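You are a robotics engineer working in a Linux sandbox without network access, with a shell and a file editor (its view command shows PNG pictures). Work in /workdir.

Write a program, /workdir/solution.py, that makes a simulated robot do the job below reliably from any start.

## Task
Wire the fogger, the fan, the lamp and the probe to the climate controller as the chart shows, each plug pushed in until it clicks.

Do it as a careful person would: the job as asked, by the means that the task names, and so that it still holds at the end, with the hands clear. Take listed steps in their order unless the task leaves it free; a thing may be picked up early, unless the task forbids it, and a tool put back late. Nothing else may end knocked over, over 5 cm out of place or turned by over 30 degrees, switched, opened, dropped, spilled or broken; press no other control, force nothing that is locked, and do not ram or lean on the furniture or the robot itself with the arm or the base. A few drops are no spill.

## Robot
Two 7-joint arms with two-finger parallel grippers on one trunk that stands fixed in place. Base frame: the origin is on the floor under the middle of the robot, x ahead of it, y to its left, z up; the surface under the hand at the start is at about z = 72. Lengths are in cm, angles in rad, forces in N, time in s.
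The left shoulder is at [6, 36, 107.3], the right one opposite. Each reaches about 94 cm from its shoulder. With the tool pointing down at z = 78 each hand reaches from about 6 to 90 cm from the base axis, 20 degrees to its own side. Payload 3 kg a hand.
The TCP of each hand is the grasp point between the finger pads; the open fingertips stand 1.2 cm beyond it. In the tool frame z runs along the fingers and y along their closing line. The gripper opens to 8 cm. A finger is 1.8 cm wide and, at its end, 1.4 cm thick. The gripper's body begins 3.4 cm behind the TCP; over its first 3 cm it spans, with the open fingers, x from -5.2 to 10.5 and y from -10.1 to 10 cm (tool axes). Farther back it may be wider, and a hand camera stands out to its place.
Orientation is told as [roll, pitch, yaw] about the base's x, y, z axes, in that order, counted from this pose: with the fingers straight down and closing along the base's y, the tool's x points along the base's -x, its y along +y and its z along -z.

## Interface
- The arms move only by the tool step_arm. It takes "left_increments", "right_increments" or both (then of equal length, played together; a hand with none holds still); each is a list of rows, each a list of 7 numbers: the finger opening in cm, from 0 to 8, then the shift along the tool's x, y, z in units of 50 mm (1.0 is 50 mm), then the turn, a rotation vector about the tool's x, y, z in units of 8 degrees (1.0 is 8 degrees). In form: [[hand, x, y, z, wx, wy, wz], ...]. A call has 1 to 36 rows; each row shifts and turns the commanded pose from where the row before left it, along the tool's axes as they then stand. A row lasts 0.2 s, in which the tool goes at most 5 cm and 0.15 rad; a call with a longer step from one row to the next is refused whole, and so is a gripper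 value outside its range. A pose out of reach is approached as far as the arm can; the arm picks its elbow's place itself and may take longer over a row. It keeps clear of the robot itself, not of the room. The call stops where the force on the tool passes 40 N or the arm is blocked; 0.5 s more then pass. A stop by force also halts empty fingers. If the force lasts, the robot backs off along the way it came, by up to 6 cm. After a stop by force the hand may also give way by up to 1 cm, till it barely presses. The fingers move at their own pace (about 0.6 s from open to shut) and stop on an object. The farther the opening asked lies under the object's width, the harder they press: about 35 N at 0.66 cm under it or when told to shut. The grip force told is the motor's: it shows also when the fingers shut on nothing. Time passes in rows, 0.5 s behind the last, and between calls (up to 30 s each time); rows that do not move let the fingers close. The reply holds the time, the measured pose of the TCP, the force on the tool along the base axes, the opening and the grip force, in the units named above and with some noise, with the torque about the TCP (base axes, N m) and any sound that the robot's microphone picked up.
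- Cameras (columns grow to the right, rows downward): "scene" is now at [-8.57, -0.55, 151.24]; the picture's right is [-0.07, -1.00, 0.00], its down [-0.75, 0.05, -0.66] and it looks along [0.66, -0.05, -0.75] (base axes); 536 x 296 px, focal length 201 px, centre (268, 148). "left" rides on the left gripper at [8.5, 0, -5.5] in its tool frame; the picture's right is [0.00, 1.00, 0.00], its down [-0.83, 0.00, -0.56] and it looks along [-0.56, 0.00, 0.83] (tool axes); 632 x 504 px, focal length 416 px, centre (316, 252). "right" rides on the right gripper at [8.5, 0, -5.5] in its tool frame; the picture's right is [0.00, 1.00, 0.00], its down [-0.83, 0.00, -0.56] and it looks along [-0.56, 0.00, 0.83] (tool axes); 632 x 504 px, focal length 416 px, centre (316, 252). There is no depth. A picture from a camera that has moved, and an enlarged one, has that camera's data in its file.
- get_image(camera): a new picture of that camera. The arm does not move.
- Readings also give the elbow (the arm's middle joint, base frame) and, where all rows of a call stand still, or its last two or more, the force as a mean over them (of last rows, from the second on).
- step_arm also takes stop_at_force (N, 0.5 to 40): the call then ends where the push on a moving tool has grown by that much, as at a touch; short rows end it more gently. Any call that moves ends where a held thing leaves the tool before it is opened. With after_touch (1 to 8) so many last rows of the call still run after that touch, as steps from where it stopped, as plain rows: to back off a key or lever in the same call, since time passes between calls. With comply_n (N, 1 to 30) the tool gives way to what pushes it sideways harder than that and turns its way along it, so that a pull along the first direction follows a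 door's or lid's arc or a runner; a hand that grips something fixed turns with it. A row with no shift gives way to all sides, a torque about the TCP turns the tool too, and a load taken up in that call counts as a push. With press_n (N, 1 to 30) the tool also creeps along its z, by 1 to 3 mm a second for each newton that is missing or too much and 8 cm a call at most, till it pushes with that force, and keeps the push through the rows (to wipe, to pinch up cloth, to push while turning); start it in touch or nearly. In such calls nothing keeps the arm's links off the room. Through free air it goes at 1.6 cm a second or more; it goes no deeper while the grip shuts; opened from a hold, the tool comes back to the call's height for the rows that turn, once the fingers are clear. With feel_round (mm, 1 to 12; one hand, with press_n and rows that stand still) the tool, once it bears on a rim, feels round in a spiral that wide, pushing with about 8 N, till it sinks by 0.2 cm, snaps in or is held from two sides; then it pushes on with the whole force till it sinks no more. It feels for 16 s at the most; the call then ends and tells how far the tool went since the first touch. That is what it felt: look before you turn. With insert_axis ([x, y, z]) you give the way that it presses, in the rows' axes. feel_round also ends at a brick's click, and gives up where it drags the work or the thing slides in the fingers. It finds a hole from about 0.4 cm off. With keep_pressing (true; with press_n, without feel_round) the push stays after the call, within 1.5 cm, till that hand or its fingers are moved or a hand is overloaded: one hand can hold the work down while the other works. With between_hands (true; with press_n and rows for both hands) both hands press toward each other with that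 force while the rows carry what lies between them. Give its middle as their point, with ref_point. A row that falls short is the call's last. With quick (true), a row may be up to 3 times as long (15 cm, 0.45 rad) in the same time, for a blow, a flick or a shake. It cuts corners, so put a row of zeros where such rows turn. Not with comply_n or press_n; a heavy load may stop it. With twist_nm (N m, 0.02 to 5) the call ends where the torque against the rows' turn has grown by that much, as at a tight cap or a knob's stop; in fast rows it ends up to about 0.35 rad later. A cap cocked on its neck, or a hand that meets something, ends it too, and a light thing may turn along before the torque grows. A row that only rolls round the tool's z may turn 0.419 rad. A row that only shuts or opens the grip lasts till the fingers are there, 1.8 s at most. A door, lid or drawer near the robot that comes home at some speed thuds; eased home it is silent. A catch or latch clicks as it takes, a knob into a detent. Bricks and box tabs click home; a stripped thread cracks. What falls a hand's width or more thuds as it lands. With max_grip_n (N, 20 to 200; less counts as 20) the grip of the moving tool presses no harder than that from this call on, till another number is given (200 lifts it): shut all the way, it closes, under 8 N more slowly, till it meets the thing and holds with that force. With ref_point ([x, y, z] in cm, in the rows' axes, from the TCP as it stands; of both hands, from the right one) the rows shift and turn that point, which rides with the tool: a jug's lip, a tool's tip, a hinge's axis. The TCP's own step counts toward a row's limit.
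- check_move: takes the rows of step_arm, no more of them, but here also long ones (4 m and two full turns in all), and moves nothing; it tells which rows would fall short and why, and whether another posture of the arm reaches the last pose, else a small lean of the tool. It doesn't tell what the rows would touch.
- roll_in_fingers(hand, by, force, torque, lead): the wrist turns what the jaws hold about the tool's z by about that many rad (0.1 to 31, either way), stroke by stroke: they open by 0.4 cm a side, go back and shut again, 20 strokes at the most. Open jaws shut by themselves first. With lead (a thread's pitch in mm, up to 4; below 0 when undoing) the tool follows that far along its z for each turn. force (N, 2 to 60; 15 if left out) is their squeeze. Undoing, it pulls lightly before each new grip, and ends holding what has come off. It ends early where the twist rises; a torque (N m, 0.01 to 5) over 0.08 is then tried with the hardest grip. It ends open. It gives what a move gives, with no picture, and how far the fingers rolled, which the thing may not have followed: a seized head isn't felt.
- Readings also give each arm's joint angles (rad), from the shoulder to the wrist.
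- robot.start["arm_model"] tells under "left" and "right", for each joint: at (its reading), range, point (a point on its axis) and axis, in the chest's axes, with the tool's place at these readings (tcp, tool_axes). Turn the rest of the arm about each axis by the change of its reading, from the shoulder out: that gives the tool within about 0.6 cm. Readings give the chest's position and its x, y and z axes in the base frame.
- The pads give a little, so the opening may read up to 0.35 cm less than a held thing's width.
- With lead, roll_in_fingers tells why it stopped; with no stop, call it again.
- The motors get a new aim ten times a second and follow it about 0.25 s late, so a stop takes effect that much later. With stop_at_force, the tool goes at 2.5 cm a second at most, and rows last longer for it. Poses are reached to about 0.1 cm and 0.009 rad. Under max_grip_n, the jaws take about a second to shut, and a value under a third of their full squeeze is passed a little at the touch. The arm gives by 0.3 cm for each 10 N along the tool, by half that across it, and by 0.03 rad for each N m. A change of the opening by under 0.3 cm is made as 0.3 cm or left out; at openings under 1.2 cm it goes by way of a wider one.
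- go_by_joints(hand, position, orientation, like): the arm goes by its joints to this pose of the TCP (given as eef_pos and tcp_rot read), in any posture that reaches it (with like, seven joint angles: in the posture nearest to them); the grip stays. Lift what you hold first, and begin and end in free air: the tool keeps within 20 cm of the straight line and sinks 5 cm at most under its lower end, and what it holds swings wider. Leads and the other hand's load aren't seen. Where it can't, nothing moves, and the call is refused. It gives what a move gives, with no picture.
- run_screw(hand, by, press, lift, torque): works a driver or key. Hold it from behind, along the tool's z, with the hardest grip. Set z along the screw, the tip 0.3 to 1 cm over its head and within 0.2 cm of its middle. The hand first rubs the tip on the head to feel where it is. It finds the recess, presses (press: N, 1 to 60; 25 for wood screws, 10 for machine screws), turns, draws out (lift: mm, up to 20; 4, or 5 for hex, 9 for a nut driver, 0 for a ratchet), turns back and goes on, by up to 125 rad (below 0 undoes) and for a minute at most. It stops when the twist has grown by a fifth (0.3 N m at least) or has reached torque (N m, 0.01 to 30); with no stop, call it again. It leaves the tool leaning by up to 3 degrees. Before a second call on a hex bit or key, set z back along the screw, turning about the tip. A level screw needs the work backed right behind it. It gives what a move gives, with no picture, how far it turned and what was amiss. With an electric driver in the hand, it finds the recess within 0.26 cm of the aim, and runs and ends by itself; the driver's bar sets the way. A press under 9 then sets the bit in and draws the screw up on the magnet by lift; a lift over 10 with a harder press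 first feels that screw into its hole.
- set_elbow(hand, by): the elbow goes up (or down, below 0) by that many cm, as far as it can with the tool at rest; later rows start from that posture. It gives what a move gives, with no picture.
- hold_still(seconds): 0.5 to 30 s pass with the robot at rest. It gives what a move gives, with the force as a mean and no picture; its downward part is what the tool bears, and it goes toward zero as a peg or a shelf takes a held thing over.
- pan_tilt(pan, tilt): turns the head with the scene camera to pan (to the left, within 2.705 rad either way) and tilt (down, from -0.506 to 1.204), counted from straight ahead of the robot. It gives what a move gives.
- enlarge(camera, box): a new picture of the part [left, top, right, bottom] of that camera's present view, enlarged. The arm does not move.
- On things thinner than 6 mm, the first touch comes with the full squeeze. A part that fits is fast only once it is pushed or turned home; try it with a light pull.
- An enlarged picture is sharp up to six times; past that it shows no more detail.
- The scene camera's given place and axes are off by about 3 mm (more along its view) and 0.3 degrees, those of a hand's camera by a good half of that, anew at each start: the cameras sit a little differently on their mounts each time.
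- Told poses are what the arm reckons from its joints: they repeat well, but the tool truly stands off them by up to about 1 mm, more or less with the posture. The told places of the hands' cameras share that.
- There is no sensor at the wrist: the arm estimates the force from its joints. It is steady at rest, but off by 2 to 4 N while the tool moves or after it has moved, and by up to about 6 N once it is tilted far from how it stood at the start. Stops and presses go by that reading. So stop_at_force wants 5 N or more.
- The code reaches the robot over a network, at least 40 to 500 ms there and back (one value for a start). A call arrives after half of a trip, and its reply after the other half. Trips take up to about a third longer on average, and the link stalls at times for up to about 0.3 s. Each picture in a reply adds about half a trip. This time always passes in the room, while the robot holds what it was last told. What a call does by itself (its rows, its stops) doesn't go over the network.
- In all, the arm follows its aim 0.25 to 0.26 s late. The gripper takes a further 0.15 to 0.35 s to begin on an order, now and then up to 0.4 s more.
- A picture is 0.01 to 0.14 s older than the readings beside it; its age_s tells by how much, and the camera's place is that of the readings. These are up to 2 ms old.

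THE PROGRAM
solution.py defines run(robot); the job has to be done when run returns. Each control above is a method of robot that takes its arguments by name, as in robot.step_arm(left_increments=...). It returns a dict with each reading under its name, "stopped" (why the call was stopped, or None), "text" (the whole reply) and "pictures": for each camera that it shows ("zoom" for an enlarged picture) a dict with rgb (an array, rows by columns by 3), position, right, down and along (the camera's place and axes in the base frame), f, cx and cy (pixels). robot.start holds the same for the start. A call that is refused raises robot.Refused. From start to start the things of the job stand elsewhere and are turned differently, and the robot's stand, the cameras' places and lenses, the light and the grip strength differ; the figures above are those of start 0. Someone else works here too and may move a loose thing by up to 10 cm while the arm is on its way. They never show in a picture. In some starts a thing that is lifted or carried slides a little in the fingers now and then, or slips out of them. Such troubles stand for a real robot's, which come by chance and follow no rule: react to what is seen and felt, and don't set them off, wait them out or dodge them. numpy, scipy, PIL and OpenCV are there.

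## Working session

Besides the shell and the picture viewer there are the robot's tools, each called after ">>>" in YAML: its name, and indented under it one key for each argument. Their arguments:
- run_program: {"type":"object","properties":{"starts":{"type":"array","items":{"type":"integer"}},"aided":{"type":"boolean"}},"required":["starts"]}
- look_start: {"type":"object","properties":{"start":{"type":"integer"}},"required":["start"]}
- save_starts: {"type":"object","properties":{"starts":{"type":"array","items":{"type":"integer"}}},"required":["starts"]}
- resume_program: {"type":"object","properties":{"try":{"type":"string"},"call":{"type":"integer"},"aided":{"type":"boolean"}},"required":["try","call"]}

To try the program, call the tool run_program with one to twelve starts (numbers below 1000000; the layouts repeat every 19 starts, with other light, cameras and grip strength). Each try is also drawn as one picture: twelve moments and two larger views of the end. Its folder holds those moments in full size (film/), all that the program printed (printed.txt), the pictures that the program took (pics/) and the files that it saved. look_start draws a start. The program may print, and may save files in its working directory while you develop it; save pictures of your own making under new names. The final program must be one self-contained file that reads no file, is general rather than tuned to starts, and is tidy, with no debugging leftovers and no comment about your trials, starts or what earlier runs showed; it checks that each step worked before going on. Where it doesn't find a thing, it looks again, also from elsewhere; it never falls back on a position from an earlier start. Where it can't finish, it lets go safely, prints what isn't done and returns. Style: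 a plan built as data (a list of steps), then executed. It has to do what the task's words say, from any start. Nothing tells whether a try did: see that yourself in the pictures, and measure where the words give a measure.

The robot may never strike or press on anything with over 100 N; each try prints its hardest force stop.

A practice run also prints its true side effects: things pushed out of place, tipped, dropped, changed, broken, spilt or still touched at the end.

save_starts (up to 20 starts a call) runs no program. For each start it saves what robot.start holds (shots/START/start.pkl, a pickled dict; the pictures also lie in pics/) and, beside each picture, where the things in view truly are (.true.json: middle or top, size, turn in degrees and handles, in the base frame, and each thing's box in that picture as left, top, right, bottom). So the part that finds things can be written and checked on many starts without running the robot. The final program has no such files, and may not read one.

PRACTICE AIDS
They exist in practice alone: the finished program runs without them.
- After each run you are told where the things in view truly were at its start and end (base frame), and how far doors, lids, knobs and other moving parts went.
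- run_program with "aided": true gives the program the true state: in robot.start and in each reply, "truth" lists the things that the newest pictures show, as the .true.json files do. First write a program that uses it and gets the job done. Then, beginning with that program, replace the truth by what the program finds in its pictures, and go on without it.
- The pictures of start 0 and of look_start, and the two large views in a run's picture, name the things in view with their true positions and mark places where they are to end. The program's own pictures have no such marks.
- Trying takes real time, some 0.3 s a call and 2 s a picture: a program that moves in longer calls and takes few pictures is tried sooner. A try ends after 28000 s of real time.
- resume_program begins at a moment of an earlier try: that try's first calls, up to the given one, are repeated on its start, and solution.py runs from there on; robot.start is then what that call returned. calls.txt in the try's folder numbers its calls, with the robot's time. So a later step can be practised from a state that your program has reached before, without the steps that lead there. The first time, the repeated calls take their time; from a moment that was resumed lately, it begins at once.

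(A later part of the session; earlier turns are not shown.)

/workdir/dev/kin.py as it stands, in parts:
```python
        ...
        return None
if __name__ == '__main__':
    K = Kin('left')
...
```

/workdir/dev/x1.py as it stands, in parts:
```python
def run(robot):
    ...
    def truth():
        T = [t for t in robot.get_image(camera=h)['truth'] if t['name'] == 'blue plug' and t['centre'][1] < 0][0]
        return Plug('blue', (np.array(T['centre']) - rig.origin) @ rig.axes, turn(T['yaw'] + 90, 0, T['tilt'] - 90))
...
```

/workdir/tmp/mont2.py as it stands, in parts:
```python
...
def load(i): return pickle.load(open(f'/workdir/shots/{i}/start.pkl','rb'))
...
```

```bash
cd /workdir; cat runs/011_start17/printed.txt | sed 's/  */ /g' | cut -c1-200
```

```text
A 0 0 0 rel [ 1. -0.04 -0.9 ] -1 0 dt 4 click=True [ -2.76 -40.12 4.99 -0.3 -0.08 43.37] F[1.4, -1.0, -2.5] M[-0.19, -0.11, -0.08] [' [0.72, 0.01, 0.07]']
B 0 0 0 rel [ 1.04 -0.09 -0.88] -0 1 dt 4 click=True [ -2.73 -40.14 4.9 -0.19 -0.08 43.6 ] F[-27.9, -5.1, 7.2] M[-0.34, -0.22, -0.05] []
D 0 0 0 rel [ 1.04 -0.1 -0.87] -0 1 dt 4 click=True [ -2.75 -40.16 4.9 0.05 -0.21 43.37] F[-26.7, -2.6, 5.3] M[-0.46, -0.41, -0.22] []
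A -4 0 0 rel [ 1.05 -0.05 -0.95] 0 1 dt 9 click=False [ -3.01 -40.12 5.27 -0.64 -0.32 36.61] F[-1.2, -1.4, -1.7] M[-0.23, -0.36, -0.05] [' [0.34, 0.04, 0.15]']
 rock click=True [ -2.73 -40.11 4.97 -0.38 -0.43 41.88] F[-25.8, -5.2, 6.2] M[-0.34, -0.27, -0.1] []
B -4 0 0 rel [ 1.07 0.01 -0.91] -0 2 dt 4 click=True [ -2.69 -40.18 5.13 -0.12 0.14 37.82] F[-28.3, -3.0, 3.0] M[-0.24, -0.09, -0.08] []
D -4 0 0 rel [ 1.01 -0.01 -0.93] 0 2 dt 4 click=True [ -2.7 -40.19 5.16 0.66 0.09 37.87] F[-26.7, -2.9, 2.7] M[-0.14, 0.0, -0.08] []
A 4 0 0 rel [ 1.05 -0. -0.88] 0 2 dt 4 click=True [ -2.76 -40.15 4.79 -0.35 -0.37 44.52] F[-1.0, -0.8, -0.3] M[-0.27, -0.09, -0.11] [' [0.7, 0.02, 0.1]']
B 4 0 0 rel [ 0.98 -0.08 -0.84] -0 3 dt 4 click=False [ -3.13 -40.14 4.67 -0.02 -0.2 45.49] F[-27.9, -4.1, 7.6] M[-0.37, -0.32, -0.3] []
 rock click=False [ -3.16 -40.11 4.41 -0.18 -0.11 50.88] F[-29.2, -3.7, 8.6] M[-0.24, -0.01, -0.17] []
 rock click=True [ -2.64 -40.13 4.9 0.12 -0.22 39.71] F[-26.7, -5.2, 4.1] M[-0.35, -0.21, -0.21] []
D 4 0 0 rel [ 1.01 -0.02 -0.86] -1 6 dt 4 click=True [ -2.71 -40.15 4.72 0.13 -0.38 42.29] F[-24.4, -3.3, 3.5] M[-0.3, -0.01, -0.05] []
A -8 0 0 rel [ 0.97 -0.03 -0.84] 0 6 dt 5 click=False [ -2.95 -40.09 5.52 -0.34 0.1 31.91] F[-3.9, -3.8, -0.4] M[-0.1, -0.28, -0.15] [' [0.22, 0.07, 0.17]']
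 rock click=False [ -2.93 -40.09 5.28 -0.34 0. 36.9 ] F[-26.0, -6.3, 4.4] M[-0.14, -0.16, -0.08] []
 rock click=False [ -2.56 -40.08 5.47 -0.69 0.33 34.38] F[-16.3, -6.5, 3.7] M[-0.19, -0.2, -0.07] []
 rock click=True [ -2.36 -40.07 5.23 -0.26 0.31 39.31] F[-25.0, -5.2, 3.7] M[-0.27, -0.15, -0.13] []
B -8 0 0 rel [ 0.68 -0.06 -1.11] -1 3 dt 2 click=False [ -2.44 -40.11 5.66 0.32 -0.14 34.89] F[-1.3, -2.3, -9.9] M[-0.22, -0.36, 0.03] []
 rock click=True [ -2.15 -40.14 5.4 0.39 -0.31 39.31] F[-17.7, -5.3, 5.7] M[-0.11, 0.16, 0.06] []
D -8 0 0 rel [ 0.52 -0.07 -1.26] -1 3 dt 3 click=False [ -2.53 -40.1 5.72 -0.16 0.09 34.32] F[-2.1, -1.2, 0.2] M[-0.22, -0.3, -0.16] []
 rock click=True [ -2.14 -40.11 5.45 -0.16 0.22 39.31] F[-20.6, -4.1, 5.4] M[-0.4, -0.12, -0.15] []
A 8 0 0 rel [ 0.49 -0.07 -1.27] -1 1 dt 12 click=True [ -2.28 -40.24 5.19 1.7 0.66 47.27] F[1.5, -0.1, -2.6] M[-0.24, -0.29, -0.37] [' [0.77, -0.13, 0.34]']
B 8 0 0 rel [ 0.44 -0.12 -1.28] -0 -0 dt 4 click=False [ -3. -40.08 4.81 -0.29 0.18 52.2 ] F[-26.3, -4.9, 6.4] M[-0.24, -0.28, -0.07] []
 rock click=False [ -3.06 -40.07 4.51 -0.34 0. 57.87] F[-28.1, -3.7, 5.5] M[-0.33, -0.15, -0.24] []
 rock click=False [ -2.8 -40.09 4.96 -0.34 0. 45.61] F[-28.4, -4.5, 3.4] M[-0.21, 0.13, -0.26] []
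 rock click=False [ -2.88 -40.08 4.71 -0.36 -0.11 51.51] F[-29.9, -3.5, 3.8] M[-0.26, 0.1, -0.33] []
D 8 0 0 rel [ 0.39 -0.11 -1.35] -0 4 dt 4 click=False [ -2.68 -40.1 5.1 -0.1 -0.15 48.42] F[-1.9, -1.3, 1.3] M[-0.26, -0.13, -0.14] []
 rock click=False [ -2.79 -40.1 4.89 -0.11 0.17 53.97] F[-30.3, -4.1, 8.6] M[-0.33, -0.19, -0.17] []
 rock click=True [ -2.04 -40.11 5.32 -0.04 0. 42.4 ] F[-20.5, -4.4, 4.7] M[-0.36, -0.28, -0.17] []
A 0 0.2 0 rel [ 0.34 -0.04 -1.39] -1 4 dt 5 click=True [ -1.94 -40.1 5.48 -1.05 -0.54 37.93] F[-1.6, -1.2, 0.6] M[-0.22, -0.24, -0.15] [' [0.73, 0.01, 0.07]']
B 0 0.2 0 rel [ 0.29 -0.02 -1.37] 0 5 dt 4 click=True [ -1.93 -40.11 5.42 0.52 -0.22 39.31] F[-27.7, -6.8, 5.3] M[-0.57, -0.13, -0.17] []
D 0 0.2 0 rel [ 0.37 -0.06 -1.32] -1 5 dt 4 click=True [ -1.93 -40.1 5.38 -0.22 -0.22 39.08] F[-3.5, -2.2, -0.7] M[-0.41, -0.13, -0.09] []
A 0 0 0.2 rel [ 0.36 -0.05 -1.38] -1 6 dt 4 click=False [ -2.14 -40.11 5.67 -0.32 0.41 36.5 ] F[1.5, 0.8, 2.6] M[-0.2, -0.27, -0.19] [' [0.41, 0.03, 0.13]']
 rock click=True [ -1.9 -40.13 5.44 0.12 0.13 41.31] F[-25.8, -2.9, 5.5] M[-0.4, -0.3, -0.09] []
B 0 0 0.2 rel [ 0.31 -0.01 -1.42] -0 3 dt 4 click=True [ -1.89 -40.12 5.54 -0.06 -0.09 40.91] F[-26.0, -3.0, 2.4] M[-0.49, -0.07, -0.07] []
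D 0 0 0.2 rel [ 0.22 -0.08 -1.39] 0 0 dt 4 click=True [ -1.93 -40.11 5.52 0. 0. 44.18] F[-27.9, -5.5, 3.6] M[-0.37, -0.09, -0.25] []
A 0 0 -0.2 rel [ 0.12 -0.12 -1.34] 0 -4 dt 4 click=True [ -1.95 -40.13 5.35 -0.05 -0.12 46.18] F[-0.4, -1.1, -2.1] M[-0.24, -0.33, -0.11] [' [0.93, -0.02, 0.21]']
B 0 0 -0.2 rel [ 0.11 -0.03 -1.43] -1 -0 dt 4 click=True [ -1.93 -40.15 5.34 0.25 0.37 44.12] F[-27.2, -6.8, 7.5] M[-0.32, 0.0, 0.1] []
D 0 0 -0.2 rel [ 0.18 -0.09 -1.41] 0 1 dt 4 click=True [ -1.96 -40.13 5.27 0.16 0.29 42.92] F[-26.4, -5.3, 8.1] M[-0.45, 0.13, -0.21] []
```

```bash
cd /workdir
python3 - <<'EOF'
import pickle,numpy as np
from scipy.spatial.transform import Rotation as R
np.set_printoptions(precision=3,suppress=True)
for t,c,p,r in pickle.load(open('/workdir/runs/006_start17/log.pkl','rb')):
    A=R.from_euler('xyz',r['left_tcp_rot']).as_matrix()@np.diag([-1,1,-1.])
    print(t,(p['position']-np.array(r['left_eef_pos']))@A,p['right']@A,p['along']@A,r['left_eef_pos'],r['left_tcp_rot'],p['f'])
EOF
cat runs/010_start17/pics/015_left.json
```

```text
hi [ 8.601  0.048 -5.479] [0.001 1.    0.002] [-0.563 -0.001  0.827] [50.91, 33.14, 85.54] [-0.005, 0.787, -1.646] 416.3
pre [ 8.614  0.058 -5.439] [-0.001  1.     0.001] [-0.563 -0.001  0.826] [50.98, 33.19, 76.63] [0.0, 0.787, -1.639] 416.3
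prez [ 8.62   0.048 -5.446] [-0.001  1.     0.001] [-0.564 -0.001  0.826] [50.98, 33.19, 76.63] [0.0, 0.787, -1.639] 777.1
down [ 8.623  0.023 -5.464] [-0.     1.     0.002] [-0.562 -0.001  0.827] [50.98, 33.17, 73.63] [0.0, 0.785, -1.641] 416.3
grip [ 8.631  0.058 -5.47 ] [-0.002  1.     0.001] [-0.562 -0.001  0.827] [50.97, 33.26, 73.59] [0.0, 0.785, -1.639] 416.3
lift [ 8.569  0.053 -5.532] [-0.001  1.    -0.001] [-0.561  0.     0.827] [50.9, 33.31, 79.53] [-0.002, 0.785, -1.648] 416.3
liftz [ 8.569  0.062 -5.517] [-0.001  1.    -0.001] [-0.562  0.     0.827] [50.9, 33.31, 79.53] [-0.002, 0.785, -1.648] 777.1
st [ 8.569 -0.109 -5.506] [-0.002  1.    -0.   ] [-0.563 -0.001  0.826] [58.51, 20.75, 79.95] [0.0, 0.789, 3.142] 416.3
st2 [ 8.566 -0.071 -5.503] [-0.     1.     0.001] [-0.565 -0.001  0.825] [58.52, 20.82, 76.93] [0.0, 0.791, -3.142] 416.3
near [ 8.59  -0.071 -5.498] [-0.001  1.     0.001] [-0.563 -0.001  0.827] [63.96, 20.78, 76.85] [0.0, 0.78, 3.141] 416.3
in [ 8.574 -0.086 -5.478] [-0.001  1.     0.001] [-0.563 -0.001  0.827] [66.14, 20.57, 76.98] [0.007, 0.749, 3.14] 416.3
after [ 8.59  -0.038 -5.484] [-0.001  1.     0.   ] [-0.564 -0.001  0.826] [62.11, 20.59, 82.87] [-0.002, 0.789, -3.14] 416.3
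{"position": [51.78, 25.27, 112.38], "right": [1.0, 0.0005, -0.0025], "down": [0.0005, -1.0, 0.0006], "along": [-0.0025, -0.0006, -1.0], "f": 416.3, "cx": 316.0, "cy": 252.0, "age_s": 0.02}
```

```bash
cd /workdir; cat > tmp/pics.py <<'EOF'
"""usage: pics.py RUN out cols  t1 t2 ... : montage of the pictures taken by the given call numbers (trace numbering)"""
import sys,glob,cv2,numpy as np,os
def files(run):
    calls=[l.split() for l in open(f'/workdir/runs/{run}/calls.txt')]
    nums=[int(c[0]) for c in calls if c[-1] in('get_image','enlarge')]
    F=sorted((f for f in glob.glob(f'/workdir/runs/{run}/pics/*.png') if not os.path.basename(f).startswith('000_')),key=lambda f:int(os.path.basename(f).split('_')[0]))
    return dict(zip(nums,F))
def load(run,n):
    import json
    f=files(run)[n]; d=json.load(open(f[:-4]+'.json')); d['rgb']=cv2.imread(f)[...,::-1]; return d
if __name__=='__main__':
    run=os.path.basename(glob.glob('/workdir/runs/'+sys.argv[1]+'*')[0]); F=files(run); ns=[int(a) for a in sys.argv[2:]]
    n=1 if len(ns)==1 else 2 if len(ns)<=4 else 3 if len(ns)<=9 else 4; w=min(632,1600//n);h=w*504//632; out=[]
    for k in ns:
        k=min(F,key=lambda m:abs(m-k)); im=cv2.resize(cv2.imread(F[k]),(w,h),interpolation=cv2.INTER_AREA); cv2.putText(im,str(k),(5,20),0,0.6,(0,0,255),2); out.append(im)
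    while len(out)%n: out.append(out[0]*0)
    cv2.imwrite('/workdir/tmp/a.png',np.vstack([np.hstack(out[i:i+n]) for i in range(0,len(out),n)]))
EOF
ls runs/010_start17/pics/*.png | wc -l; grep -c "get_image\|enlarge" runs/010_start17/calls.txt; python3 tmp/pics.py 010 12 76 99 806 894 896
```

```text
520
517
```

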